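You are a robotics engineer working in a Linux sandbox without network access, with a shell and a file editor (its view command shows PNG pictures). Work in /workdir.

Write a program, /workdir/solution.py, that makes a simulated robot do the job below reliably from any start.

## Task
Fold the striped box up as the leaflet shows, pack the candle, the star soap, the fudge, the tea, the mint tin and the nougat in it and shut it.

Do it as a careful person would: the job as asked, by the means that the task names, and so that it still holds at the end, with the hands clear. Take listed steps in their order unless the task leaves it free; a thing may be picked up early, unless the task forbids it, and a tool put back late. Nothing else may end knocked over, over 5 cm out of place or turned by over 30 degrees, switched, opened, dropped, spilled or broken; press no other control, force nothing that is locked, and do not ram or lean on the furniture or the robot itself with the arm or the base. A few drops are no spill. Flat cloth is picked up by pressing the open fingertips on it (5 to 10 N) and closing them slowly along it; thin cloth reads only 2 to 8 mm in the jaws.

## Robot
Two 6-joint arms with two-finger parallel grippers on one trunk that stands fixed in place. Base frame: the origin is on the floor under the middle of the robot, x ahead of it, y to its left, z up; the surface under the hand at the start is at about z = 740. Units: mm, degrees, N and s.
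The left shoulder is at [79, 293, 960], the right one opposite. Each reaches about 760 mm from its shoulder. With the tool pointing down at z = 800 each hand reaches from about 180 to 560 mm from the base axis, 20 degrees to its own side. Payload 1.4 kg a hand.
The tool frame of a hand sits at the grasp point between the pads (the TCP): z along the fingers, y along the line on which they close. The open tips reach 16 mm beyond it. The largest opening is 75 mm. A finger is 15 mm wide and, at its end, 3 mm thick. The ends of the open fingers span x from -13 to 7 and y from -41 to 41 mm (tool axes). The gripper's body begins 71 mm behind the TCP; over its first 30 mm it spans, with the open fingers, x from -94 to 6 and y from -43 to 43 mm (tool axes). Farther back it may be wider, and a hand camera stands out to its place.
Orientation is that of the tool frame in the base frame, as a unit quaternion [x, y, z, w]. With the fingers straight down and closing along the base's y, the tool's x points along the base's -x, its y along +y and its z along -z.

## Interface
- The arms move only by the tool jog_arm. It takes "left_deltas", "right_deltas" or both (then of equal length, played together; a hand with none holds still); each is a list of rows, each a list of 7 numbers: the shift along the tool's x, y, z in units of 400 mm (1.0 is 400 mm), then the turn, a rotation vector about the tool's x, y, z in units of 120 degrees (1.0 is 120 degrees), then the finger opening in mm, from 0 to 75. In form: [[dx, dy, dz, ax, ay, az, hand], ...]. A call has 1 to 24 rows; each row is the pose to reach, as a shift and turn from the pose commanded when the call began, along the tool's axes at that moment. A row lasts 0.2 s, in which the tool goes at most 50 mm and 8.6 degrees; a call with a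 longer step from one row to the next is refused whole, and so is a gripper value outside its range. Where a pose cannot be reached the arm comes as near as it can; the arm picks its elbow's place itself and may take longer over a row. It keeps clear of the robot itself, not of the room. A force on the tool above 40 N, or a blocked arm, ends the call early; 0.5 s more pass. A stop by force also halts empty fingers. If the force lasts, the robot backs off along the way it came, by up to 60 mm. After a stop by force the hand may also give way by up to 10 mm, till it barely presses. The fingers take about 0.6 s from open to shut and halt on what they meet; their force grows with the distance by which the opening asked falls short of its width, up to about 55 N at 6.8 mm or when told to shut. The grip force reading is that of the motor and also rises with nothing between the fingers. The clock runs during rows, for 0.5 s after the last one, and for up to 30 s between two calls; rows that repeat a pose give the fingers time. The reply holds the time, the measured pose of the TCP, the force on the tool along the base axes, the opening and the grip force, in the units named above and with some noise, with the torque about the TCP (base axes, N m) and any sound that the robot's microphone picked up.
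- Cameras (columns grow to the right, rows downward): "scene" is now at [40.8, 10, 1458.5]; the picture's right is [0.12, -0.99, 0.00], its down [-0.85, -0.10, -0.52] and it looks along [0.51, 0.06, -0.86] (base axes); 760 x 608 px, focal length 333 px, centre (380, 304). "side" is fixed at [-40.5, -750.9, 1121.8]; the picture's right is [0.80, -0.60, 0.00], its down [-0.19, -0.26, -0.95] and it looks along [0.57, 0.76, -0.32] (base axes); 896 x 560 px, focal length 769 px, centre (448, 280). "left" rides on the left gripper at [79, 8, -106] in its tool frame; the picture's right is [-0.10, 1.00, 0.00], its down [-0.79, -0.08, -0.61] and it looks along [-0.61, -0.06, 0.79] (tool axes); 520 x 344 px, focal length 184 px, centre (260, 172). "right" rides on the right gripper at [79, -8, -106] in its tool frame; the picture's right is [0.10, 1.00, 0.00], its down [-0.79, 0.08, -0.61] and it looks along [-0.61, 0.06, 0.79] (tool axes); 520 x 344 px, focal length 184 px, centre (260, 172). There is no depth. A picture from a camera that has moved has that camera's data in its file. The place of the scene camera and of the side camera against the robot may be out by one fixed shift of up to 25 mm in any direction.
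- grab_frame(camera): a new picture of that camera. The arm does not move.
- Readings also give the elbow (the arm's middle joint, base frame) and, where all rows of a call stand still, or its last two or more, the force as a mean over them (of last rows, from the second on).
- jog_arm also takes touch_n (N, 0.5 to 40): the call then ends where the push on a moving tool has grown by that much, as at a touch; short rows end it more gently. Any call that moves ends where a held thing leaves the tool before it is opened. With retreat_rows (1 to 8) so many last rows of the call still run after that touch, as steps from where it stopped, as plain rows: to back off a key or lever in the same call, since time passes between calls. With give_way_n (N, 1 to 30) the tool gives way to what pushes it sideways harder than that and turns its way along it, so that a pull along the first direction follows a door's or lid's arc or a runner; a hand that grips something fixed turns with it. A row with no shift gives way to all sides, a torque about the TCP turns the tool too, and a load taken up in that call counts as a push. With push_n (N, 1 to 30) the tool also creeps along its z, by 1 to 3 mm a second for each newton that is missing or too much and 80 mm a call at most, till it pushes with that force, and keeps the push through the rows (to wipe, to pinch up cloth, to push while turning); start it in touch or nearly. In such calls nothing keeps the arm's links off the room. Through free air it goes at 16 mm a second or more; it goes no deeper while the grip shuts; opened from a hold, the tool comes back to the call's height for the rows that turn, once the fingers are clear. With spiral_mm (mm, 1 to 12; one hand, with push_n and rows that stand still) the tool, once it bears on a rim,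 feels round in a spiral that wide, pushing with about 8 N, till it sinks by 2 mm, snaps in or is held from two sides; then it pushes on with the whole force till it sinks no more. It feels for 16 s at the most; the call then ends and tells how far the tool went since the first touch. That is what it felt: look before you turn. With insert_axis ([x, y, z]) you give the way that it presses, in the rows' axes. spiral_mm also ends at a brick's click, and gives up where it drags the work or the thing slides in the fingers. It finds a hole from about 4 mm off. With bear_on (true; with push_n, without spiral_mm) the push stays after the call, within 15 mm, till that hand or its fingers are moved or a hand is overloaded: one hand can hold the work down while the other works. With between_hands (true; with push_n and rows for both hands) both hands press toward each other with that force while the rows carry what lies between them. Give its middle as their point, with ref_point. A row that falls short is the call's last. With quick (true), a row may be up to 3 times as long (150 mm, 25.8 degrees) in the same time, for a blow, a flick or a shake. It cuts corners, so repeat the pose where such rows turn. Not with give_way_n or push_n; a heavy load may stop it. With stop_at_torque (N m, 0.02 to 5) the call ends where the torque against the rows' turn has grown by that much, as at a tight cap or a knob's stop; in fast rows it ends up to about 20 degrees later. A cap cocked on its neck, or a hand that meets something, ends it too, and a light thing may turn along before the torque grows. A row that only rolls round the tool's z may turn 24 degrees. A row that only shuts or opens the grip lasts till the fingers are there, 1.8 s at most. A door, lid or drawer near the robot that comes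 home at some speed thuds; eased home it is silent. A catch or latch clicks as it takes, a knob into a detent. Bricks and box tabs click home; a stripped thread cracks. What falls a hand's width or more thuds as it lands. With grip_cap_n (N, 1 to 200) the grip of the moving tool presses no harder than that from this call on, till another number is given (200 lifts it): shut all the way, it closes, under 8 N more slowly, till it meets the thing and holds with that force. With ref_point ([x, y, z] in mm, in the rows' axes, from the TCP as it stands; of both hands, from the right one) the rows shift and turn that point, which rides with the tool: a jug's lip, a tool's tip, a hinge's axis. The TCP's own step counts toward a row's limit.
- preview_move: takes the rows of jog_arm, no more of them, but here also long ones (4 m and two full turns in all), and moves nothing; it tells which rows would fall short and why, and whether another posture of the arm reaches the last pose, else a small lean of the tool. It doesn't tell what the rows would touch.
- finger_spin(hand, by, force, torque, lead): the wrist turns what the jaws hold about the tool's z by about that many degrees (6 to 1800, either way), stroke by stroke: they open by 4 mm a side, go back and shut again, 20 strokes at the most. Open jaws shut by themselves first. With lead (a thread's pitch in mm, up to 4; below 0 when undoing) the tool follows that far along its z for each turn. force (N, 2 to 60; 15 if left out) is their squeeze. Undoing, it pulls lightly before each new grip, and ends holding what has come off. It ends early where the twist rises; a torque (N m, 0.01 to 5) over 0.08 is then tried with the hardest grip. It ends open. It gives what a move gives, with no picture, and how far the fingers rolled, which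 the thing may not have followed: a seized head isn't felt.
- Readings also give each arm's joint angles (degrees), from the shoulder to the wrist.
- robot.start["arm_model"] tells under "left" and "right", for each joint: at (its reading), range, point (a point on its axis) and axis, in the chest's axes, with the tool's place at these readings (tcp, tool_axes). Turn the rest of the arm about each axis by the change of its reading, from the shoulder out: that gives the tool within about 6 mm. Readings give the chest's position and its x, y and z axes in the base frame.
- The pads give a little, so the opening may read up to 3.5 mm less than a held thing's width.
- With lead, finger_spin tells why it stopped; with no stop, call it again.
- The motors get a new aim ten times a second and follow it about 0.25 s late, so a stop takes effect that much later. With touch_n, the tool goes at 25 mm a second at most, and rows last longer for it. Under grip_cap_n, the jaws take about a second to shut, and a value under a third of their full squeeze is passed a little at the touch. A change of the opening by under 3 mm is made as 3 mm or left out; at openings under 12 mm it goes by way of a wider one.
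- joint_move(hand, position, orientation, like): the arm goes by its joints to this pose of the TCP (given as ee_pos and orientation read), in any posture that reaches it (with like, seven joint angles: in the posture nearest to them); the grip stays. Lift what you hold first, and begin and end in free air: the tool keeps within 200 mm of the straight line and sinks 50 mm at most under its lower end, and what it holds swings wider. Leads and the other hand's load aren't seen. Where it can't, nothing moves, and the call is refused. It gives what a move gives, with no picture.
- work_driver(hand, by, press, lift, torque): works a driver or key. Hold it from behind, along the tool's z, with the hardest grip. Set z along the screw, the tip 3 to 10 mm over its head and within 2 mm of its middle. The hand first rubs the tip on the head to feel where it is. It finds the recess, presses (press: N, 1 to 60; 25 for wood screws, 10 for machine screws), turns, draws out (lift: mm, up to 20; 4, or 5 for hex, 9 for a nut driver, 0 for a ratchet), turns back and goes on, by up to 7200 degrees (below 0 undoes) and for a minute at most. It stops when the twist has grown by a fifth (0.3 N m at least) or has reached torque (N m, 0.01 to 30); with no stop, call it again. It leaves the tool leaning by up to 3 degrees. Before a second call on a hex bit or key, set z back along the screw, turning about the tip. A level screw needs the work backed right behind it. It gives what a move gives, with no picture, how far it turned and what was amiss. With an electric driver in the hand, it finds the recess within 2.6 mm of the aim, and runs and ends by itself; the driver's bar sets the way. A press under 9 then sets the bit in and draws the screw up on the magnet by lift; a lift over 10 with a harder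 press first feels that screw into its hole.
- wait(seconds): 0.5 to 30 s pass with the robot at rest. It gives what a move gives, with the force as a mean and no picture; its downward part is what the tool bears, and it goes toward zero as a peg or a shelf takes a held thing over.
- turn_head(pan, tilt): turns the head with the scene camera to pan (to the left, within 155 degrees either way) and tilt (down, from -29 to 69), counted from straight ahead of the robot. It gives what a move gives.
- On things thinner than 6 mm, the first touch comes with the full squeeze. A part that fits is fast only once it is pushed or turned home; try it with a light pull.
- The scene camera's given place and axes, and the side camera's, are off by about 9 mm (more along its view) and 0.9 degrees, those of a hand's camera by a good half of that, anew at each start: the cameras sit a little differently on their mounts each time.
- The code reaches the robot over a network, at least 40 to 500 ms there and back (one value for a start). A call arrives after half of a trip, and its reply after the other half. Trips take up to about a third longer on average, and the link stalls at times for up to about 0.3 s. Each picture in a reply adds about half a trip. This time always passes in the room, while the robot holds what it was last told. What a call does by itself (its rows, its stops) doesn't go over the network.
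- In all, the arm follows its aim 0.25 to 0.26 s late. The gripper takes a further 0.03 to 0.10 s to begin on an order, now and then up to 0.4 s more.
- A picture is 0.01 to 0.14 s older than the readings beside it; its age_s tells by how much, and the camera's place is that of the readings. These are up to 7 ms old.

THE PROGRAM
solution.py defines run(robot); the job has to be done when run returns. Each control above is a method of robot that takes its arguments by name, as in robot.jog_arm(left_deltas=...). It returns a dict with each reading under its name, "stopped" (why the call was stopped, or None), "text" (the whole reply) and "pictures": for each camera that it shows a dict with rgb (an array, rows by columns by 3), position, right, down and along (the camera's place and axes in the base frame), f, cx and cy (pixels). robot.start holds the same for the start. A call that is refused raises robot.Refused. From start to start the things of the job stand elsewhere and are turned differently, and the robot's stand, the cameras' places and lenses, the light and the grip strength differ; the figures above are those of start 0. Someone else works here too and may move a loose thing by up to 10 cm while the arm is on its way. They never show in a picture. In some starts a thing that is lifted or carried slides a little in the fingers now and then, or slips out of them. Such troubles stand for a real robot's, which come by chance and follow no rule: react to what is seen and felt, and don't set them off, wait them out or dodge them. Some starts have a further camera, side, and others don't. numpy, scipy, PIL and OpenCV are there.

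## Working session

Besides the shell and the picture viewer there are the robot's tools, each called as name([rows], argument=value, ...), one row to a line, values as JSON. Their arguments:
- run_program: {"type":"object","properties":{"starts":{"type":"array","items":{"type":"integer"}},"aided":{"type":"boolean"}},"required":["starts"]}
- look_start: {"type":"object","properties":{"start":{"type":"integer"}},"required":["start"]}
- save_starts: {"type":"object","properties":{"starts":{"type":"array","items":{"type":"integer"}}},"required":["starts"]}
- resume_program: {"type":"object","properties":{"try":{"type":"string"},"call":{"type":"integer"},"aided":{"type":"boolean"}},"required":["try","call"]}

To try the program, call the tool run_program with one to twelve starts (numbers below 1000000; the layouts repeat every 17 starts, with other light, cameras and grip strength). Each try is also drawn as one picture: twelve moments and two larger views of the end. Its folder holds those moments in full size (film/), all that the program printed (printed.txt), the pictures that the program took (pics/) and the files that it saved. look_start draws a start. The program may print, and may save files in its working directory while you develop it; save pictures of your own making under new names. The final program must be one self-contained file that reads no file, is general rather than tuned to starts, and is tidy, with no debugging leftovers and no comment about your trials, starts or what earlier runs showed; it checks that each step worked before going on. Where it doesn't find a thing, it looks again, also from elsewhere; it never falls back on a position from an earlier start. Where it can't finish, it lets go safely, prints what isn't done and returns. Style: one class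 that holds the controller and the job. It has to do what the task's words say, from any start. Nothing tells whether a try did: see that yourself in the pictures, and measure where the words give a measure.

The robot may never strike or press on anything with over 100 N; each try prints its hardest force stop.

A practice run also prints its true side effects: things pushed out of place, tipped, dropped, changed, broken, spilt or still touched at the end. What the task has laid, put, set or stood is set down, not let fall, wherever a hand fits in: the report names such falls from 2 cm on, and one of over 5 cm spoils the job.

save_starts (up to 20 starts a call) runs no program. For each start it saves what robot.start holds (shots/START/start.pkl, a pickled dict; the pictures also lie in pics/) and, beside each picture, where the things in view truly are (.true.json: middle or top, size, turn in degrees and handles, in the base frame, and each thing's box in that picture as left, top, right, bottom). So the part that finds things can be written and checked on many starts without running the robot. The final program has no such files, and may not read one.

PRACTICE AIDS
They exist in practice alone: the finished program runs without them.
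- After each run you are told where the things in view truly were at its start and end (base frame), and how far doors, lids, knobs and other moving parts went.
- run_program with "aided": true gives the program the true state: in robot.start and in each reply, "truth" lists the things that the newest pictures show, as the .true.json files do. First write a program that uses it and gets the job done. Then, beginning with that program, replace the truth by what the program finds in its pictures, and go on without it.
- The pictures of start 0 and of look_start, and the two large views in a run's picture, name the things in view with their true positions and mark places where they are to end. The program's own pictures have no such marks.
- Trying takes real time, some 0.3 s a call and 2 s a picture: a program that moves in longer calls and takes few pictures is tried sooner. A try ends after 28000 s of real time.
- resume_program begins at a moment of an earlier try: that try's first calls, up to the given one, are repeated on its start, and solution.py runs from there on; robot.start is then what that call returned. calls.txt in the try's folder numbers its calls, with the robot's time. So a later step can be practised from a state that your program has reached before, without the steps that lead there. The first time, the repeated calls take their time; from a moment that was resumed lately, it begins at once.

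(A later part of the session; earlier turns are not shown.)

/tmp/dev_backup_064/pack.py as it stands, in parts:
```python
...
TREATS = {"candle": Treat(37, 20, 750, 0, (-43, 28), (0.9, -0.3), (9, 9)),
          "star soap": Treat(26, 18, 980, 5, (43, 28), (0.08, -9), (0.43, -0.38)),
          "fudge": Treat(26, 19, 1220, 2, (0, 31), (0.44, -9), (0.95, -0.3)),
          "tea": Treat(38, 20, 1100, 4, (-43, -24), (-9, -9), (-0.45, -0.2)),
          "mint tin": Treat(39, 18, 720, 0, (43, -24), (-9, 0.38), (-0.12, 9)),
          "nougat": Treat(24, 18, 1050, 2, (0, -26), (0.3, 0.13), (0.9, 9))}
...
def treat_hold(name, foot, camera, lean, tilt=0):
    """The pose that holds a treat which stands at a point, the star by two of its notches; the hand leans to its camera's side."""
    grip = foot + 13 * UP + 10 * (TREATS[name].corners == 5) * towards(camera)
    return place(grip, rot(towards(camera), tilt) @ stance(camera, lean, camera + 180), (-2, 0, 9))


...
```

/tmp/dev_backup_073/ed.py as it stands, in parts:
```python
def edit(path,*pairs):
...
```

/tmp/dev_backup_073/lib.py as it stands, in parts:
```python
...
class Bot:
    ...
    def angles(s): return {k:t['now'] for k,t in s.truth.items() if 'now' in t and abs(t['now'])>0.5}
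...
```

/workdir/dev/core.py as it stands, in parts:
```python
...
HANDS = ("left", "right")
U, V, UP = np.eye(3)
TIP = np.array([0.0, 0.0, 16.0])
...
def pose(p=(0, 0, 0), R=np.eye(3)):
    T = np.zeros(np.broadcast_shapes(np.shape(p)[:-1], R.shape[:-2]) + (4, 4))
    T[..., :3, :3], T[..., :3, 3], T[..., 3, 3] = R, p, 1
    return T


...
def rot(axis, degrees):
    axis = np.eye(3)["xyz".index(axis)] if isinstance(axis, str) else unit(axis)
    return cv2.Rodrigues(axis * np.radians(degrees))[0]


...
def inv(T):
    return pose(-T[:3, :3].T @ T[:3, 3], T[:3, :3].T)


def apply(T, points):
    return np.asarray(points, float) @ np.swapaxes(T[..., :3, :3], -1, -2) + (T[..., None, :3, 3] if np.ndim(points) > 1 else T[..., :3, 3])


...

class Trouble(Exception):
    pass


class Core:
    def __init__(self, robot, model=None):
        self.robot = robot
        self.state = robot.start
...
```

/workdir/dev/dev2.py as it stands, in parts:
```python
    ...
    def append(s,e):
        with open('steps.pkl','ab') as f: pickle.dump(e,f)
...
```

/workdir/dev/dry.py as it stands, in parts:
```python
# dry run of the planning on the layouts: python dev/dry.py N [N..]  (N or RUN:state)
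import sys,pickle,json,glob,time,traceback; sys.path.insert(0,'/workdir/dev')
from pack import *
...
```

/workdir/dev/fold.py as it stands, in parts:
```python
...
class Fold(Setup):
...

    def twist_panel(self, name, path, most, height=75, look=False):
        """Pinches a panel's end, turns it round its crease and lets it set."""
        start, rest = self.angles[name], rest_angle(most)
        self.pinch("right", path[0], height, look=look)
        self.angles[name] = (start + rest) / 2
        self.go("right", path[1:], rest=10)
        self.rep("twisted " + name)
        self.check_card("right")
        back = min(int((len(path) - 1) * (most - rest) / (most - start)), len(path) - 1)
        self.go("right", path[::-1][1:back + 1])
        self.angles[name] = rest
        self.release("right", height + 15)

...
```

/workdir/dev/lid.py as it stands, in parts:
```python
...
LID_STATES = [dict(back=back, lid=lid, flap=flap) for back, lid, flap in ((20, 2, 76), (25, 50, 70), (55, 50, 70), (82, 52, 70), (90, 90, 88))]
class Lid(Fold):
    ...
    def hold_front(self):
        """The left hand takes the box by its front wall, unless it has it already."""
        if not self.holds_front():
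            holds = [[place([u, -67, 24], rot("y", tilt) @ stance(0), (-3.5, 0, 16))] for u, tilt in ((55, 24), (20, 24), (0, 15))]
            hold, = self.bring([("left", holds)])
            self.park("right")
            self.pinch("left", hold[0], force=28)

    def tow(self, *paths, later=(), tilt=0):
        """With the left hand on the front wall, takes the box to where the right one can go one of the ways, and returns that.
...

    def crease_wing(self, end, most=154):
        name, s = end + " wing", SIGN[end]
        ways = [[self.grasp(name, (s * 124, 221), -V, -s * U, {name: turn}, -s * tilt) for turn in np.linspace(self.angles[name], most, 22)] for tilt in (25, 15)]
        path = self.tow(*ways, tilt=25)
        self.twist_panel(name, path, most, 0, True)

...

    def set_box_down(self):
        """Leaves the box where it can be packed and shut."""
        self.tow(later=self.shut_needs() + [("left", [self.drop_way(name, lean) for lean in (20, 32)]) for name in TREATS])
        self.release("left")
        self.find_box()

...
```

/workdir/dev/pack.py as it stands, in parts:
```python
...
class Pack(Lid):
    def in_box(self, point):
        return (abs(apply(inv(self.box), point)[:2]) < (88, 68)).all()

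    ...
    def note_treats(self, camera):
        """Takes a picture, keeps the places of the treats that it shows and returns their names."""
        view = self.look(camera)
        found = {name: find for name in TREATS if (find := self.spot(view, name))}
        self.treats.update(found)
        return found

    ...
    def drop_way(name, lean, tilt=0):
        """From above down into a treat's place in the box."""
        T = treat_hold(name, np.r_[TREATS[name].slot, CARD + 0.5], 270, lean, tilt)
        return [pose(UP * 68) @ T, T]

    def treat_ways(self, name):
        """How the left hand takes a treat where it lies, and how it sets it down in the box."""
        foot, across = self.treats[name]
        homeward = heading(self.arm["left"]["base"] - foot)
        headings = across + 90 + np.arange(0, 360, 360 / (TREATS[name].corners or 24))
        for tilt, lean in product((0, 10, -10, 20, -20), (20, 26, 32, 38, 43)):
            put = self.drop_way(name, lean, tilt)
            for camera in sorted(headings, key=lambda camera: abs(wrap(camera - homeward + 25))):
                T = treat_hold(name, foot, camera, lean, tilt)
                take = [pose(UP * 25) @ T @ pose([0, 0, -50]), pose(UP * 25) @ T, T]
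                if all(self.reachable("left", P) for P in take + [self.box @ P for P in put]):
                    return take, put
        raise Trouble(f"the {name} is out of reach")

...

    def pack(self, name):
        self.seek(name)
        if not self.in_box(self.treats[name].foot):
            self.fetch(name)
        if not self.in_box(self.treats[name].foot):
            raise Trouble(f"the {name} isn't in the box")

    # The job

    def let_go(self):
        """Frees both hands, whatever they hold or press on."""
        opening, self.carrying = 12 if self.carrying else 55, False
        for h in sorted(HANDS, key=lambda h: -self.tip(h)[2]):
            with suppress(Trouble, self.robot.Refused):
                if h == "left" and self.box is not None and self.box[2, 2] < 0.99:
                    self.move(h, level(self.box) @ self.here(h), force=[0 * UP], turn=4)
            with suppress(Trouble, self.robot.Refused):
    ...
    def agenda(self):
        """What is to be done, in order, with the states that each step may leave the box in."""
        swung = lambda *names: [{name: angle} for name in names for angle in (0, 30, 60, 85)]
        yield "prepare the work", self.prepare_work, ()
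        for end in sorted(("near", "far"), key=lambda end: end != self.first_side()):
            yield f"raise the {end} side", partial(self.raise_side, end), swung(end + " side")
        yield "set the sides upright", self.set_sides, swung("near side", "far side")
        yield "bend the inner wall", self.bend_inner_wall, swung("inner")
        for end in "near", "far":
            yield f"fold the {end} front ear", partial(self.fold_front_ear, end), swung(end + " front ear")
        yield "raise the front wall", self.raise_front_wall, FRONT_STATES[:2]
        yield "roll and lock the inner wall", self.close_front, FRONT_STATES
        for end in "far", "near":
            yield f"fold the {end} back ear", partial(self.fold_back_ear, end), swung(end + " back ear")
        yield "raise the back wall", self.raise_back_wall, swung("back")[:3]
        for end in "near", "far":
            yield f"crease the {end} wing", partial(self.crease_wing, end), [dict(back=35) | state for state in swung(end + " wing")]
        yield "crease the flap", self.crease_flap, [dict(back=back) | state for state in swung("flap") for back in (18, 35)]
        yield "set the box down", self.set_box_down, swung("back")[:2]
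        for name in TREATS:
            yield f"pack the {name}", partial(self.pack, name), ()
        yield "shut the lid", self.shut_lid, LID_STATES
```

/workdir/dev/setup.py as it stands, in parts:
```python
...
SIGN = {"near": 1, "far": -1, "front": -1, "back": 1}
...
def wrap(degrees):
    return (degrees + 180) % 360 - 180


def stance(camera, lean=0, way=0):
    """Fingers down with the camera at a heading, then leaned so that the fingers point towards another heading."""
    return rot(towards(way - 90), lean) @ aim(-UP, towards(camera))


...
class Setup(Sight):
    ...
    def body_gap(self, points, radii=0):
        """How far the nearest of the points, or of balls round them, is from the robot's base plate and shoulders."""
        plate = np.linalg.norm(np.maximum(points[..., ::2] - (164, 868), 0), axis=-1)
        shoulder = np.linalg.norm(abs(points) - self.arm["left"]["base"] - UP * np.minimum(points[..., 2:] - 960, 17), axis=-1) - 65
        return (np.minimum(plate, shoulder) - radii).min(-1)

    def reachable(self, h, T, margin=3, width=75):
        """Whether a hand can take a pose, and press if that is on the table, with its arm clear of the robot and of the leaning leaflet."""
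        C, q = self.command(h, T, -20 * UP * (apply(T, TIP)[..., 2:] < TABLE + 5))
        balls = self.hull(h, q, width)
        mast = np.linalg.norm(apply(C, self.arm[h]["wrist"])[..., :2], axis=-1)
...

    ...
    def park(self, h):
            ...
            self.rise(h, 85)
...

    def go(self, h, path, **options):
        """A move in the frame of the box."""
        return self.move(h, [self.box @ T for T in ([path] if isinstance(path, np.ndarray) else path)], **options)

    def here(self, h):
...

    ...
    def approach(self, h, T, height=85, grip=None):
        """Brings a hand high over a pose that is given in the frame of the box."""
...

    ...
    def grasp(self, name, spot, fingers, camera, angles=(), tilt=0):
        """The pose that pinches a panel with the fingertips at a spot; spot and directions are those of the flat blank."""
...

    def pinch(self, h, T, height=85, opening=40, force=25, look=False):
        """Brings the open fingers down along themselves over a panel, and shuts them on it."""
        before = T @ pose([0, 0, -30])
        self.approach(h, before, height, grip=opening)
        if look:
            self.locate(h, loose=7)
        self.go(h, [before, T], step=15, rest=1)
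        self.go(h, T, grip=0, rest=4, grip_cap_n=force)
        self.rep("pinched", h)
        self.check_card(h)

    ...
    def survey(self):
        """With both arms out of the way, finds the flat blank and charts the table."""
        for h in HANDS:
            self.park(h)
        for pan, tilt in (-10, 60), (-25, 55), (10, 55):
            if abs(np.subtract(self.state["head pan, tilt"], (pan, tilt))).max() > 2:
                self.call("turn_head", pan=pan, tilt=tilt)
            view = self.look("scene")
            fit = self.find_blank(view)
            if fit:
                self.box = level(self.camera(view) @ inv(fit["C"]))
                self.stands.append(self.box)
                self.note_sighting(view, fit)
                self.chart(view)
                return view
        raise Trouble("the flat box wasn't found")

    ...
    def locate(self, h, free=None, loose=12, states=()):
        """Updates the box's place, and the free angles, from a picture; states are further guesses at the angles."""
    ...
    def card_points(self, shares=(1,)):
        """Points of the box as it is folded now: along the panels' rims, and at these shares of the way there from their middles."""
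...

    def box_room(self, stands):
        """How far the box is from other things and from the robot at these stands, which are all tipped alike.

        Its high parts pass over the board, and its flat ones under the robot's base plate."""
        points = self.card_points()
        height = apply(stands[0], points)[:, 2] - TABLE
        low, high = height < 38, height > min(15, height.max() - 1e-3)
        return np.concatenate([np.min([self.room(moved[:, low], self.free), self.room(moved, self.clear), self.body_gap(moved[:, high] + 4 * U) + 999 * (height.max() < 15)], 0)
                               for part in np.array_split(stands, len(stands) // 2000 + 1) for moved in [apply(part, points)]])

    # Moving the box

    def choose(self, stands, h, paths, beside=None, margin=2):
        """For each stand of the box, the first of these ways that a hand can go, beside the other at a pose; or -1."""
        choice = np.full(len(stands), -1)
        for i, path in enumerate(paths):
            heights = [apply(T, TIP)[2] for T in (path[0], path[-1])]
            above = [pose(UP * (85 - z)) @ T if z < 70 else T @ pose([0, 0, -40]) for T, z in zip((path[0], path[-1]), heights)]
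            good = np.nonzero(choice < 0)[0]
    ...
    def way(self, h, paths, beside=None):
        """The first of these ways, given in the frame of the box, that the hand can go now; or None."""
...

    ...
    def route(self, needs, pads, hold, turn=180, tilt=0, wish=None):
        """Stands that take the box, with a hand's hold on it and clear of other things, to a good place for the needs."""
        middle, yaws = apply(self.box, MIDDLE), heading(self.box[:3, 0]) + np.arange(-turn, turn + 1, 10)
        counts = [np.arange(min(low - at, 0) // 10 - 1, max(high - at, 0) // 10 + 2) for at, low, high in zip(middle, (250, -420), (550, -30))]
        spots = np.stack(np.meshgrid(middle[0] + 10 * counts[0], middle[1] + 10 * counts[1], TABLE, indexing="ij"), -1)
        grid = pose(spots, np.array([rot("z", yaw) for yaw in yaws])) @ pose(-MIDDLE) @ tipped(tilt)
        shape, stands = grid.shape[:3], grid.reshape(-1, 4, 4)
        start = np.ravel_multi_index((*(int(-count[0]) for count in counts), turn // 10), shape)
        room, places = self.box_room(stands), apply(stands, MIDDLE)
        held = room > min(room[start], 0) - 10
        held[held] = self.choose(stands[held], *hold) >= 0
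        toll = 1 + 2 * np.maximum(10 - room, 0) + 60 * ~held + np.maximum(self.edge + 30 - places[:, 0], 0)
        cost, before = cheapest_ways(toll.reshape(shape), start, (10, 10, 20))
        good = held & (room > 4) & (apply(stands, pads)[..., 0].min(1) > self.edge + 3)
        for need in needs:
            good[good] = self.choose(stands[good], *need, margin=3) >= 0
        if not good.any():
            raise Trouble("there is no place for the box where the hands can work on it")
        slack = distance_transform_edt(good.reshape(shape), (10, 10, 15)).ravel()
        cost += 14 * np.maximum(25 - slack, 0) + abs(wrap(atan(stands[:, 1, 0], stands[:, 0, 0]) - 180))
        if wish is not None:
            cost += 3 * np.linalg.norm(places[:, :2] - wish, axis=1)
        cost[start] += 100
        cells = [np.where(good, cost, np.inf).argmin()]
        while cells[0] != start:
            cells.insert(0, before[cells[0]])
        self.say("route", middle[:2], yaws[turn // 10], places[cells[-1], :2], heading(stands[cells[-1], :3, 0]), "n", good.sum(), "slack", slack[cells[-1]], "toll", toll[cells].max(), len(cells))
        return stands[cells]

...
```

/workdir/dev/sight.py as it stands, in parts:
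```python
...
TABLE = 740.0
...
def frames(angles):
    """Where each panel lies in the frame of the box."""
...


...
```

```bash
cd /workdir; cat > /tmp/e1.py <<'EOF_PY'
import sys; sys.path.insert(0,'/workdir/dev')
from ed import edit
edit('core.py','''class Trouble(Exception):
    pass
''','''class Trouble(Exception):
    """A step didn't work."""


class Cramped(Trouble):
    """There is no place on the table for a step."""
''')
edit('setup.py','raise Trouble("there is no place for the box','raise Cramped("there is no place for the box',
 'opening=40, force=25, look=False):','opening=40, force=25):',
 '''        if look:
            self.locate(h, loose=7)
''','',
 ('        points = self.card_points()\n        height = apply(stands[0]','    # Moving the box'),
 '''        points = self.card_points()
        height, rooms = apply(stands[0], points)[:, 2] - TABLE, []
        for part in np.array_split(stands, len(stands) // 2000 + 1):
            moved = apply(part, points)
            room = np.minimum(self.room(moved[:, height < 38], self.free), self.room(moved, self.clear))
            rooms.append(np.minimum(room, self.body_gap(moved[:, height > 15] + 4 * U)) if height.max() > 15 else room)
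        return np.concatenate(rooms)

''')
edit('fold.py','def twist_panel(self, name, path, most, height=75, look=False):','def twist_panel(self, name, path, most, height=75):',
 'self.pinch("right", path[0], height, look=look)','self.pinch("right", path[0], height)')
edit('lid.py','for u, tilt in ((55, 24), (20, 24), (0, 15))]','for u, tilt in ((55, 24), (20, 24))]'.replace('for u, tilt in ((55, 24), (20, 24))]','for u in (55, 20)]'),
 'rot("y", tilt) @ stance(0), (-3.5, 0, 16))]','rot("y", 24) @ stance(0), (-3.5, 0, 16))]',
 ('    def crease_wing(self','    def set_box_down'),
 '''    def sight_lid(self, path):
        """Looks at the lid from beside the start of a way to it, and moves the way to where the lid really hangs."""
        lid = frames(self.angles)["lid"]
        T = (self.way("right", [[pose(shift * lid[:3, 2]) @ path[0]] for shift in (20, -20)], self.here("left")) or path)[0]
        self.approach("right", T @ pose([0, 0, -30]), 0, grip=40)
        self.locate("right", {"back": 8}, 4, [dict(back=back) for back in (18, 24, 30, 36, 44)])
        return [frames(self.angles)["lid"] @ inv(lid) @ T for T in path]

    def crease_wing(self, end, most=154):
        """The box is tipped forward meanwhile, which takes the lid up to where the right hand can turn."""
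        name, s = end + " wing", SIGN[end]
        self.hold_front()
        self.angles["back"] = 30
        ways = [[self.grasp(name, (s * 124, 221), -V, -s * U, {name: turn}, -s * tilt) for turn in np.linspace(self.angles[name], most, 22)] for tilt in (25, 15, 9)]
        try:
            path = self.tow(*ways[:2], tilt=25)
        except Cramped:
            path = self.tow(*ways, tilt=33)
        self.twist_panel(name, self.sight_lid(path), most, 0)

    def crease_flap(self, most=136):
        self.hold_front()
        back = self.angles["back"] = min(self.angles["back"], 30)
        twists = [[self.grasp("flap", (25 + 1.4 * tilt, 282), -V, U, dict(flap=turn, back=np.interp(turn, (0, most), (back, 12))), tilt)
                   for turn in np.linspace(self.angles["flap"], most, 20)] for tilt in (0, -12)]
        self.twist_panel("flap", self.sight_lid(self.tow(*twists)), most, 0)
        self.angles["back"] = 17

''')
edit('pack.py',
 ('        for tilt, lean in product((0, 10','        raise Trouble(f"the {name} is out of reach")'),
 '''        others = KDTree([0 * UP] + [find.foot for other, find in self.treats.items() if other != name])
        for spare, tilt, lean in product((32, 0), (0, 10, -10, 20, -20), (20, 26, 32, 38, 43)):
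            put = self.drop_way(name, lean, tilt)
            for camera in sorted(headings, key=lambda camera: abs(wrap(camera - homeward + 25))):
                T = treat_hold(name, foot, camera, lean, tilt)
                take = [pose(UP * 25) @ T @ pose([0, 0, -50]), pose(UP * 25) @ T, T]
                fingertips = apply(T, [TIP + 33 * V, TIP - 33 * V])
                if others.query(fingertips)[0].min() > spare and all(self.reachable("left", P) for P in take + [self.box @ P for P in put]):
                    return take, put
''',
 '''    # The job
''','''    def pack_strays(self):
        """Makes sure that no treat lies outside the box."""
        self.park("left")
        self.note_treats("scene")
        for name in TREATS:
            if not self.in_box(self.treats[name].foot):
                self.pack(name)

    # The job
''',
 '''        yield "shut the lid", self.shut_lid, LID_STATES
''','''        yield "check that all is packed", self.pack_strays, ()
        yield "shut the lid", self.shut_lid, LID_STATES
        yield "take the hands away", self.clear_hands, LID_STATES
''')
edit('setup.py','''    def go(self, h, path''','''    def clear_hands(self):
        for h in HANDS:
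            self.park(h)

    def go(self, h, path''',
 '''        for h in HANDS:
            self.park(h)
        for pan, tilt''','''        self.clear_hands()
        for pan, tilt''',
 '''        for h in HANDS:
            self.park(h)
        names =''','''        self.clear_hands()
        names =''')
EOF_PY
python /tmp/e1.py && python dev/lint.py | grep -v top; (OMP_NUM_THREADS=1 python dev/dry.py 32:073 33:073 27:073 > /tmp/o1 2>&1 & OMP_NUM_THREADS=1 python dev/dry.py 23:073 26:073 5:071 > /tmp/o2 2>&1; wait); cat /tmp/o1 /tmp/o2
```

```text
pack unused attempt
pack unused agenda
== 32:073 edge 189 ok 72s
   pw 332,-304,174 s28 t1 | rns 392,-324,194 s27 t1 | rfw 312,-274,164 s25 t1 | raliw 312,-274,144 s25 t1 | fnbe 332,-274,184 s30 t1 | rbw 372,-264,174 s25 t1 | cnw 347,-229,134 s15 t1 | cfw 297,-202,124 s21 t9 | cf 347,-202,154 s14 t53 | sbd 367,-172,174 s10 t8
== 33:073 edge 192 ok 41s
   fnbe 353,-231,178 s25 t1 | rbw 363,-201,158 s25 t1 | cnw 400,-150,148 s18 t1 | cfw 308,-151,138 s25 t1 | cf 338,-151,168 s15 t21
== 27:073 edge 195 ok 44s
   rfw 377,-245,182 s27 t1 | cnw 405,-196,142 s21 t1 | cfw 352,-136,142 s27 t1 | cf 362,-156,162 s21 t1 | sbd 402,-106,182 s25 t1
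== 23:073 edge 213 ok 55s
   rns 383,-295,176 s25 t1 | rfw 343,-255,166 s27 t1 | cnw 391,-246,136 s15 t1 | cfw 340,-167,136 s25 t1 | cf 390,-207,156 s25 t21 | sbd 350,-167,166 s14 t1
== 26:073 edge 213 ok 70s
   pw 363,-257,162 s30 t1 | fnfe 343,-257,172 s25 t1 | raliw 383,-257,172 s25 t1 | fnbe 363,-247,182 s25 t1 | rbw 363,-237,152 s25 t1 | cnw 390,-217,142 s15 t1 | cfw 318,-138,142 s25 t1 | cf 398,-198,162 s14 t21 | sbd 378,-128,182 s25 t1
== 5:071 edge 312 ok 60s
   pw 455,-274,209 s28 t1 | rns 415,-264,129 s25 t1 | ssu 415,-244,179 s25 t1 | cnw 421,-183,149 s15 t1 | cfw 389,-94,139 s25 t1 | cf 399,-204,159 s25 t1 | sbd 409,-94,179 s25 t1
```

```bash
cd /workdir; cat solution.py; rm -rf /tmp/dev_backup_074; cp -r dev /tmp/dev_backup_074; df -h /workdir | tail -1; du -sh runs
```

```text
import sys; sys.path.insert(0,'/workdir/dev')
from dev2 import *
from pack import *
run=runner(Pack,agenda(0))
/dev/vda        252G  6.1G   76G   8% /
4.6G	runs
```

run_program(starts=[35,37,38,39,40,42,43,44,46,48,49,50], aided=true)

```text
start 35: the program ran to its end; ended at 1617 s after 698 calls; force stops 0; side effects: none; picture: runs/074_start35/film.png
truly, at the start (base frame, mm): striped box middle [318.0, -116.0, 741.0], turned -157.0 degrees; candle middle [378.0, 150.0, 759.0], turned 99.0 degrees; striped box inside top [319.0, -117.0, 742.0], turned -157.0 degrees; star soap middle [370.0, 220.0, 758.0], turned 86.0 degrees; fudge middle [458.0, 157.0, 758.0], turned -178.0 degrees; tea middle [452.0, 227.0, 759.0], turned 101.0 degrees; mint tin middle [538.0, 164.0, 758.0], turned 83.0 degrees; nougat middle [531.0, 234.0, 758.0], turned -171.0 degrees; striped box front wall middle [281.0, -27.0, 741.0], turned to -0.0 degrees (shut 90.0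, open 0.0); striped box wall top middle [270.0, -1.0, 741.0], turned to -0.0 degrees (shut 90.0, open 0.0); striped box inner wall middle [259.0, 24.0, 741.0], turned to -0.0 degrees (shut 90.0, open 0.0); striped box right front ear middle [173.0, -72.0, 741.0], turned to -0.0 degrees (shut 90.0, open 0.0); striped box right side middle [210.0, -161.0, 741.0], turned to -0.0 degrees (shut 90.0, open 0.0); striped box left front ear middle [388.0, 19.0, 741.0], turned to -0.0 degrees (shut 90.0, open 0.0); treats board middle [455.0, 192.0, 744.0], turned 95.0 degrees; striped box left side middle [426.0, -70.0, 741.0], turned to -0.0 degrees (shut 90.0, open 0.0)
truly, at the end (base frame, mm): striped box middle [367.0, -187.0, 741.0], turned 175.0 degrees; candle middle [404.0, -212.0, 752.0], turned 64.0 degrees; striped box inside top [367.0, -188.0, 742.0], turned 175.0 degrees; star soap middle [318.0, -206.0, 751.0], turned 32.0 degrees; fudge middle [362.0, -214.0, 751.0], turned 85.0 degrees; tea middle [408.0, -165.0, 752.0], turned 84.0 degrees; mint tin middle [325.0, -155.0, 751.0], turned 21.0 degrees; nougat middle [368.0, -157.0, 751.0], turned 85.0 degrees; treats board middle [455.0, 192.0, 744.0], turned 95.0 degrees; striped box right back ear middle [297.0, -248.0, 767.0], turned to 89.5 degrees (shut 90.0, open 0.0); striped box back wall middle [360.0, -257.0, 767.0], turned to 87.8 degrees (shut 90.0, open 0.0); striped box left back ear middle [423.0, -260.0, 767.0], turned to 89.5 degrees (shut 90.0, open 0.0); striped box lid middle [366.0, -192.0, 790.0], turned to 94.8 degrees (shut 90.0, open 0.0); striped box right lid wing middle [279.0, -181.0, 770.0], turned to 88.1 degrees (shut 90.0, open 0.0); striped box right side middle [276.0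, -178.0, 767.0], turned to 89.6 degrees (shut 90.0, open 0.0); striped box left lid wing middle [454.0, -198.0, 770.0], turned to 88.1 degrees (shut 90.0, open 0.0)
truly, parts that move: striped box front wall turns from 90 (shut) to 0 (open) degrees: -0 at the start, -1.8 to 90.5 on the way, 89.5 at the end; striped box wall top turns from 90 (shut) to 0 (open) degrees: -0 at the start, -0.9 to 97.4 on the way, 93.1 at the end; striped box inner wall turns from 90 (shut) to 0 (open) degrees: -0 at the start, -0.1 to 129 on the way, 86.1 at the end; striped box right front ear turns from 90 (shut) to 0 (open) degrees: -0 at the start, -19.4 to 151.3 on the way, 89.6 at the end; striped box right side turns from 90 (shut) to 0 (open) degrees: -0 at the start, -0 to 149.4 on the way, 89.6 at the end; striped box left front ear turns from 90 (shut) to 0 (open) degrees: -0 at the start, -6.5 to 153.1 on the way, 89.6 at the end; striped box left side turns from 90 (shut) to 0 (open) degrees: -0 at the start, -0 to 143.7 on the way, 89.5 at the end; striped box right lid wing turns from 90 (shut) to 0 (open) degrees: 0 at the start, -0.3 to 153 on the way, 88.1 at the end

start 37: the program ran to its end; ended at 1270 s after 605 calls; force stops 1, the hardest at 40 N; side effects: none; picture: runs/074_start37/film.png
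truly, at the start (base frame, mm): striped box middle [464.0, -308.0, 741.0], turned 26.0 degrees; candle middle [490.0, 141.0, 759.0], turned -90.0 degrees; striped box inside top [463.0, -306.0, 742.0], turned 26.0 degrees; star soap middle [488.0, 71.0, 758.0], turned -103.0 degrees; fudge middle [410.0, 147.0, 758.0], turned -7.0 degrees; tea middle [406.0, 77.0, 759.0], turned -88.0 degrees; mint tin middle [331.0, 152.0, 758.0], turned -106.0 degrees; nougat middle [326.0, 83.0, 758.0], turned 0.0 degrees; treats board middle [408.0, 112.0, 744.0], turned -94.0 degrees; striped box left lid wing middle [283.0, -183.0, 741.0], turned to 0.0 degrees (shut 90.0, open 0.0); striped box lid middle [381.0, -139.0, 741.0], turned to 0.0 degrees (shut 90.0, open 0.0); striped box lid flap middle [342.0, -60.0, 741.0], turned to 0.0 degrees (shut 90.0, open 0.0); striped box left back ear middle [317.0, -274.0, 741.0], turned to 0.0 degrees (shut 90.0, open 0.0); striped box back wall middle [422.0, -222.0, 741.0], turned to -0.0 degrees (shut 90.0, open 0.0); striped box right lid wing middle [476.0, -89.0, 741.0], turned to 0.0 degrees (shut 90.0, open 0.0); striped box left side middle [359.0, -359.0, 741.0], turned to -0.0 degrees (shut 90.0, open 0.0)
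truly, at the end (base frame, mm): striped box middle [391.0, -67.0, 741.0], turned 180.0 degrees; candle middle [440.0, -95.0, 752.0], turned -133.0 degrees; striped box inside top [391.0, -69.0, 742.0], turned 180.0 degrees; star soap middle [348.0, -98.0, 751.0], turned -110.0 degrees; fudge middle [389.0, -103.0, 751.0], turned -89.0 degrees; tea middle [435.0, -41.0, 752.0], turned -90.0 degrees; mint tin middle [348.0, -42.0, 751.0], turned -150.0 degrees; nougat middle [392.0, -37.0, 751.0], turned -89.0 degrees; treats board middle [416.0, 109.0, 744.0], turned -94.0 degrees; striped box right front ear middle [329.0, 0.0, 767.0], turned to 89.6 degrees (shut 90.0, open 0.0); striped box wall top middle [391.0, 0.0, 793.0], turned to 85.5 degrees (shut 90.0, open 0.0); striped box front wall middle [391.0, 2.0, 767.0], turned to 89.5 degrees (shut 90.0, open 0.0); striped box inner wall middle [391.0, -3.0, 768.0], turned to 93.7 degrees (shut 90.0, open 0.0); striped box lid flap middle [391.0, -5.0, 765.0], turned to 88.1 degrees (shut 90.0, open 0.0); striped box left front ear middle [453.0, 0.0, 767.0], turned to 89.6 degrees (shut 90.0, open 0.0); striped box right lid wing middle [303.0, -68.0, 770.0], turned to 88.0 degrees (shut 90.0, open 0.0)
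truly, parts that move: striped box left lid wing turns from 90 (shut) to 0 (open) degrees: 0 at the start, 0 to 153.4 on the way, 88 at the end; striped box lid turns from 90 (shut) to 0 (open) degrees: 0 at the start, -2.6 to 92.2 on the way, 92.1 at the end; striped box lid flap turns from 90 (shut) to 0 (open) degrees: 0 at the start, -9.3 to 136.2 on the way, 88.1 at the end; striped box left back ear turns from 90 (shut) to 0 (open) degrees: 0 at the start, -11.3 to 152.9 on the way, 89.8 at the end; striped box back wall turns from 90 (shut) to 0 (open) degrees: -0 at the start, -0.5 to 90.5 on the way, 90.3 at the end; striped box right lid wing turns from 90 (shut) to 0 (open) degrees: 0 at the start, 0 to 154.4 on the way, 88 at the end; striped box left side turns from 90 (shut) to 0 (open) degrees: -0 at the start, -0 to 146.1 on the way, 89.3 at the end; striped box left front ear turns from 90 (shut) to 0 (open) degrees: -0 at the start, -11 to 153.1 on the way, 89.6 at the end

start 38: the program ran to its end; ended at 900 s after 397 calls; force stops 1, the hardest at 40 N; side effects: none; picture: runs/074_start38/film.png
truly, at the start (base frame, mm): striped box middle [337.0, -166.0, 741.0], turned -174.0 degrees; candle middle [334.0, 123.0, 759.0], turned 177.0 degrees; striped box inside top [337.0, -167.0, 742.0], turned -174.0 degrees; star soap middle [264.0, 130.0, 758.0], turned 164.0 degrees; fudge middle [344.0, 203.0, 758.0], turned -100.0 degrees; tea middle [274.0, 211.0, 759.0], turned 179.0 degrees; mint tin middle [353.0, 282.0, 758.0], turned 161.0 degrees; nougat middle [284.0, 291.0, 758.0], turned -93.0 degrees; striped box inner wall middle [320.0, -15.0, 741.0], turned to -0.0 degrees (shut 90.0, open 0.0); striped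 box wall top middle [323.0, -42.0, 741.0], turned to -0.0 degrees (shut 90.0, open 0.0); striped box front wall middle [326.0, -71.0, 741.0], turned to -0.0 degrees (shut 90.0, open 0.0); striped box right front ear middle [210.0, -82.0, 741.0], turned to -0.0 degrees (shut 90.0, open 0.0); treats board middle [309.0, 207.0, 744.0], turned 173.0 degrees; striped box left front ear middle [442.0, -57.0, 741.0], turned to -0.0 degrees (shut 90.0, open 0.0); striped box right side middle [220.0, -178.0, 741.0], turned to -0.0 degrees (shut 90.0, open 0.0); striped box left side middle [453.0, -153.0, 741.0], turned to -0.0 degrees (shut 90.0, open 0.0)
truly, at the end (base frame, mm): striped box middle [508.0, -286.0, 741.0], turned -124.0 degrees; candle middle [334.0, 123.0, 759.0], turned 177.0 degrees; striped box inside top [509.0, -287.0, 742.0], turned -124.0 degrees; star soap middle [264.0, 130.0, 758.0], turned 164.0 degrees; fudge middle [344.0, 203.0, 758.0], turned -100.0 degrees; tea middle [274.0, 211.0, 759.0], turned 179.0 degrees; mint tin middle [353.0, 282.0, 758.0], turned 161.0 degrees; nougat middle [284.0, 291.0, 758.0], turned -93.0 degrees; treats board middle [309.0, 207.0, 744.0], turned 173.0 degrees; striped box inner wall middle [387.0, -204.0, 757.0], turned to 37.6 degrees (shut 90.0, open 0.0); striped box right front ear middle [415.0, -299.0, 768.0], turned to 83.9 degrees (shut 90.0, open 0.0); striped box wall top middle [405.0, -217.0, 742.0], turned to -1.2 degrees (shut 90.0, open 0.0); striped box left front ear middle [476.0, -174.0, 768.0], turned to 39.9 degrees (shut 90.0, open 0.0); striped box front wall middle [429.0, -233.0, 741.0], turned to 0.7 degrees (shut 90.0, open 0.0); striped box right side middle [457.0, -363.0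, 767.0], turned to 87.1 degrees (shut 90.0, open 0.0); striped box left side middle [561.0, -208.0, 767.0], turned to 84.3 degrees (shut 90.0, open 0.0)
truly, parts that move: striped box inner wall turns from 90 (shut) to 0 (open) degrees: -0 at the start, -0.1 to 92.6 on the way, 37.6 at the end; striped box wall top turns from 90 (shut) to 0 (open) degrees: -0 at the start, -1.4 to 14.1 on the way, -1.2 at the end; striped box front wall turns from 90 (shut) to 0 (open) degrees: -0 at the start, -0.8 to 1.2 on the way, 0.7 at the end; striped box right front ear turns from 90 (shut) to 0 (open) degrees: -0 at the start, -24.4 to 152.3 on the way, 83.9 at the end; striped box left front ear turns from 90 (shut) to 0 (open) degrees: -0 at the start, -8.3 to 93.2 on the way, 39.9 at the end; striped box right side turns from 90 (shut) to 0 (open) degrees: -0 at the start, -0 to 151.2 on the way, 87.1 at the end; striped box left side turns from 90 (shut) to 0 (open) degrees: -0 at the start, -0 to 144.9 on the way, 84.3 at the end; striped box lid flap turns from 90 (shut) to 0 (open) degrees: 0 at the start, 0 to 0 on the way, 0 at the end

start 39: the program ran to its end; ended at 1432 s after 641 calls; force stops 1, the hardest at 40 N; side effects: none; picture: runs/074_start39/film.png
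truly, at the start (base frame, mm): striped box middle [468.0, -316.0, 741.0], turned -153.0 degrees; candle middle [493.0, 128.0, 759.0], turned 71.0 degrees; striped box inside top [468.0, -317.0, 742.0], turned -153.0 degrees; star soap middle [518.0, 194.0, 758.0], turned 58.0 degrees; fudge middle [567.0, 98.0, 758.0], turned 154.0 degrees; tea middle [594.0, 162.0, 759.0], turned 73.0 degrees; mint tin middle [641.0, 67.0, 758.0], turned 55.0 degrees; nougat middle [668.0, 131.0, 758.0], turned 161.0 degrees; striped box inner wall middle [398.0, -181.0, 741.0], turned to 0.0 degrees (shut 90.0, open 0.0); striped box wall top middle [411.0, -206.0, 741.0], turned to -0.0 degrees (shut 90.0, open 0.0); striped box front wall middle [424.0, -231.0, 741.0], turned to -0.0 degrees (shut 90.0, open 0.0); striped box right front ear middle [320.0, -284.0, 741.0], turned to -0.0 degrees (shut 90.0, open 0.0); treats board middle [581.0, 130.0, 744.0], turned 67.0 degrees; striped box left front ear middle [528.0, -177.0, 741.0], turned to -0.0 degrees (shut 90.0, open 0.0); striped box right side middle [364.0, -370.0, 741.0], turned to -0.0 degrees (shut 90.0, open 0.0); striped box left side middle [572.0, -263.0, 741.0], turned to -0.0 degrees (shut 90.0, open 0.0)
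truly, at the end (base frame, mm): striped box middle [416.0, -30.0, 741.0], turned 173.0 degrees; candle middle [456.0, -62.0, 752.0], turned 27.0 degrees; striped box inside top [416.0, -31.0, 742.0], turned 173.0 degrees; star soap middle [367.0, -55.0, 751.0], turned 26.0 degrees; fudge middle [412.0, -64.0, 751.0], turned 83.0 degrees; tea middle [462.0, -15.0, 752.0], turned -7.0 degrees; mint tin middle [376.0, -6.0, 751.0], turned -7.0 degrees; nougat middle [420.0, -7.0, 751.0], turned 83.0 degrees; striped box right front ear middle [363.0, 44.0, 767.0], turned to 89.6 degrees (shut 90.0, open 0.0); striped box wall top middle [424.0, 37.0, 793.0], turned to 88.6 degrees (shut 90.0, open 0.0); striped box front wall middle [425.0, 39.0, 767.0], turned to 89.5 degrees (shut 90.0, open 0.0); striped box lid flap middle [424.0, 31.0, 773.0], turned to 88.2 degrees (shut 90.0, open 0.0); striped box inner wall middle [424.0, 34.0, 768.0], turned to 90.6 degrees (shut 90.0, open 0.0); striped box right lid wing middle [329.0, -22.0, 774.0], turned to 88.0 degrees (shut 90.0, open 0.0); striped box right side middle [326.0, -20.0, 767.0], turned to 89.4 degrees (shut 90.0, open 0.0); striped box left front ear middle [486.0, 29.0, 767.0], turned to 89.6 degrees (shut 90.0, open 0.0)
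truly, parts that move: striped box inner wall turns from 90 (shut) to 0 (open) degrees: 0 at the start, -0.1 to 128.3 on the way, 90.6 at the end; striped box wall top turns from 90 (shut) to 0 (open) degrees: -0 at the start, -1.5 to 93.5 on the way, 88.6 at the end; striped box front wall turns from 90 (shut) to 0 (open) degrees: -0 at the start, -1.5 to 90.5 on the way, 89.5 at the end; striped box right front ear turns from 90 (shut) to 0 (open) degrees: -0 at the start, -10.2 to 152.2 on the way, 89.6 at the end; striped box left front ear turns from 90 (shut) to 0 (open) degrees: -0 at the start, -13.4 to 152.7 on the way, 89.6 at the end; striped box right side turns from 90 (shut) to 0 (open) degrees: -0 at the start, -0 to 145 on the way, 89.4 at the end; striped box left side turns from 90 (shut) to 0 (open) degrees: -0 at the start, -0 to 147.2 on the way, 89.4 at the end; striped box back wall turns from 90 (shut) to 0 (open) degrees: -0 at the start, -1.5 to 90.5 on the way, 87.6 at the end

start 40: the program ran to its end; ended at 1096 s after 579 calls; force stops 2, the hardest at 43 N; side effects: none; picture: runs/074_start40/film.png
truly, at the start (base frame, mm): striped box middle [351.0, -183.0, 741.0], turned -153.0 degrees; candle middle [536.0, 56.0, 759.0], turned -154.0 degrees; striped box inside top [351.0, -185.0, 742.0], turned -153.0 degrees; star soap middle [471.0, 28.0, 758.0], turned -167.0 degrees; fudge middle [505.0, 130.0, 758.0], turned -71.0 degrees; tea middle [441.0, 104.0, 759.0], turned -152.0 degrees; mint tin middle [475.0, 204.0, 758.0], turned -170.0 degrees; nougat middle [410.0, 178.0, 758.0], turned -64.0 degrees; striped box front wall middle [307.0, -98.0, 741.0], turned to -0.0 degrees (shut 90.0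, open 0.0); striped box wall top middle [294.0, -73.0, 741.0], turned to -0.0 degrees (shut 90.0, open 0.0); striped box inner wall middle [281.0, -49.0, 741.0], turned to -0.0 degrees (shut 90.0, open 0.0); striped box right front ear middle [203.0, -152.0, 741.0], turned to -0.0 degrees (shut 90.0, open 0.0); striped box right side middle [247.0, -237.0, 741.0], turned to 0.0 degrees (shut 90.0, open 0.0); striped box left front ear middle [410.0, -44.0, 741.0], turned to -0.0 degrees (shut 90.0, open 0.0); striped box left side middle [455.0, -129.0, 741.0], turned to -0.0 degrees (shut 90.0, open 0.0); striped box back wall middle [395.0, -268.0, 741.0], turned to -0.0 degrees (shut 90.0, open 0.0)
truly, at the end (base frame, mm): striped box middle [374.0, -232.0, 741.0], turned -174.0 degrees; candle middle [536.0, 56.0, 759.0], turned -154.0 degrees; striped box inside top [374.0, -233.0, 742.0], turned -174.0 degrees; star soap middle [471.0, 28.0, 758.0], turned -167.0 degrees; fudge middle [505.0, 130.0, 758.0], turned -71.0 degrees; tea middle [441.0, 104.0, 759.0], turned -152.0 degrees; mint tin middle [475.0, 204.0, 758.0], turned -170.0 degrees; nougat middle [410.0, 178.0, 758.0], turned -64.0 degrees; striped box inner wall middle [363.0, -122.0, 812.0], turned to 16.4 degrees (shut 90.0, open 0.0); striped box wall top middle [364.0, -131.0, 786.0], turned to 0.2 degrees (shut 90.0, open 0.0); striped box right front ear middle [297.0, -169.0, 774.0], turned to 84.3 degrees (shut 90.0, open 0.0); striped box front wall middle [366.0, -148.0, 762.0], turned to 55.0 degrees (shut 90.0, open 0.0); striped box right side middle [276.0, -241.0, 766.0], turned to 73.7 degrees (shut 90.0, open 0.0); striped box left front ear middle [439.0, -151.0, 774.0],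 turned to 75.7 degrees (shut 90.0, open 0.0); striped box left side middle [473.0, -222.0, 766.0], turned to 71.5 degrees (shut 90.0, open 0.0); striped box left back ear middle [482.0, -317.0, 765.0], turned to -0.5 degrees (shut 90.0, open 0.0)
truly, parts that move: striped box front wall turns from 90 (shut) to 0 (open) degrees: -0 at the start, -1 to 98.5 on the way, 55 at the end; striped box wall top turns from 90 (shut) to 0 (open) degrees: -0 at the start, -3.8 to 14.5 on the way, 0.2 at the end; striped box inner wall turns from 90 (shut) to 0 (open) degrees: -0 at the start, -2.1 to 84.8 on the way, 16.4 at the end; striped box right front ear turns from 90 (shut) to 0 (open) degrees: -0 at the start, -17.5 to 152.1 on the way, 84.3 at the end; striped box right side turns from 90 (shut) to 0 (open) degrees: 0 at the start, 0 to 148.7 on the way, 73.7 at the end; striped box left front ear turns from 90 (shut) to 0 (open) degrees: -0 at the start, -8 to 126.2 on the way, 75.7 at the end; striped box left side turns from 90 (shut) to 0 (open) degrees: -0 at the start, -0 to 144.4 on the way, 71.5 at the end; striped box back wall turns from 90 (shut) to 0 (open) degrees: -0 at the start, -0.4 to 1.6 on the way, 0.1 at the end

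start 42: the program ran to its end; ended at 909 s after 414 calls; force stops 0; side effects: none; picture: runs/074_start42/film.png
truly, at the start (base frame, mm): striped box middle [539.0, -227.0, 741.0], turned 149.0 degrees; candle middle [500.0, 64.0, 759.0], turned -147.0 degrees; striped box inside top [539.0, -228.0, 742.0], turned 149.0 degrees; star soap middle [439.0, 28.0, 758.0], turned -160.0 degrees; fudge middle [462.0, 134.0, 758.0], turned -64.0 degrees; tea middle [400.0, 100.0, 759.0], turned -145.0 degrees; mint tin middle [423.0, 204.0, 758.0], turned -163.0 degrees; nougat middle [362.0, 170.0, 758.0], turned -57.0 degrees; striped box right side middle [439.0, -167.0, 741.0], turned to -0.0 degrees (shut 90.0, open 0.0); striped box right front ear middle [489.0, -84.0, 741.0], turned to -0.0 degrees (shut 90.0, open 0.0); striped box right back ear middle [390.0, -248.0, 741.0], turned to 0.0 degrees (shut 90.0, open 0.0); treats board middle [431.0, 117.0, 744.0], turned -151.0 degrees; striped box right lid wing middle [349.0, -336.0, 741.0], turned to 0.0 degrees (shut 90.0, open 0.0); striped box front wall middle [589.0, -145.0, 741.0], turned to -0.0 degrees (shut 90.0, open 0.0); striped box back wall middle [490.0, -309.0, 741.0], turned to -0.0 degrees (shut 90.0, open 0.0); striped box wall top middle [603.0, -121.0, 741.0], turned to -0.0 degrees (shut 90.0, open 0.0)
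truly, at the end (base frame, mm): striped box middle [530.0, -346.0, 741.0], turned -113.0 degrees; candle middle [500.0, 64.0, 759.0], turned -147.0 degrees; striped box inside top [531.0, -346.0, 742.0], turned -113.0 degrees; star soap middle [439.0, 28.0, 758.0], turned -160.0 degrees; fudge middle [462.0, 134.0, 758.0], turned -64.0 degrees; tea middle [400.0, 100.0, 759.0], turned -145.0 degrees; mint tin middle [423.0, 204.0, 758.0], turned -163.0 degrees; nougat middle [362.0, 171.0, 758.0], turned -57.0 degrees; striped box inner wall middle [393.0, -289.0, 756.0], turned to 33.4 degrees (shut 90.0, open 0.0); striped box left front ear middle [476.0, -243.0, 768.0], turned to 41.6 degrees (shut 90.0, open 0.0); striped box wall top middle [415.0, -298.0, 742.0], turned to -0.8 degrees (shut 90.0, open 0.0); striped box right front ear middle [440.0, -379.0, 770.0], turned to 84.2 degrees (shut 90.0, open 0.0); striped box front wall middle [441.0, -309.0, 741.0], turned to 0.7 degrees (shut 90.0, open 0.0); striped box left side middle [566.0, -259.0, 767.0], turned to 84.6 degrees (shut 90.0, open 0.0); striped box right side middle [493.0, -433.0, 767.0], turned to 82.3 degrees (shut 90.0, open 0.0); treats board middle [431.0, 117.0, 744.0], turned -151.0 degrees
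truly, parts that move: striped box right side turns from 90 (shut) to 0 (open) degrees: -0 at the start, -0 to 143.3 on the way, 82.3 at the end; striped box right front ear turns from 90 (shut) to 0 (open) degrees: -0 at the start, -10.3 to 151 on the way, 84.2 at the end; striped box right back ear turns from 90 (shut) to 0 (open) degrees: 0 at the start, -6.4 to 0.3 on the way, -0.6 at the end; striped box right lid wing turns from 90 (shut) to 0 (open) degrees: 0 at the start, 0 to 0.1 on the way, 0.1 at the end; striped box front wall turns from 90 (shut) to 0 (open) degrees: -0 at the start, -0.5 to 1.6 on the way, 0.7 at the end; striped box back wall turns from 90 (shut) to 0 (open) degrees: -0 at the start, -0.4 to 0.5 on the way, -0 at the end; striped box wall top turns from 90 (shut) to 0 (open) degrees: -0 at the start, -1.9 to 13.1 on the way, -0.8 at the end; striped box lid flap turns from 90 (shut) to 0 (open) degrees: 0 at the start, 0 to 0 on the way, 0 at the end

start 43: the program ran to its end; ended at 1684 s after 726 calls; force stops 2, the hardest at 40 N; side effects: none; picture: runs/074_start43/film.png
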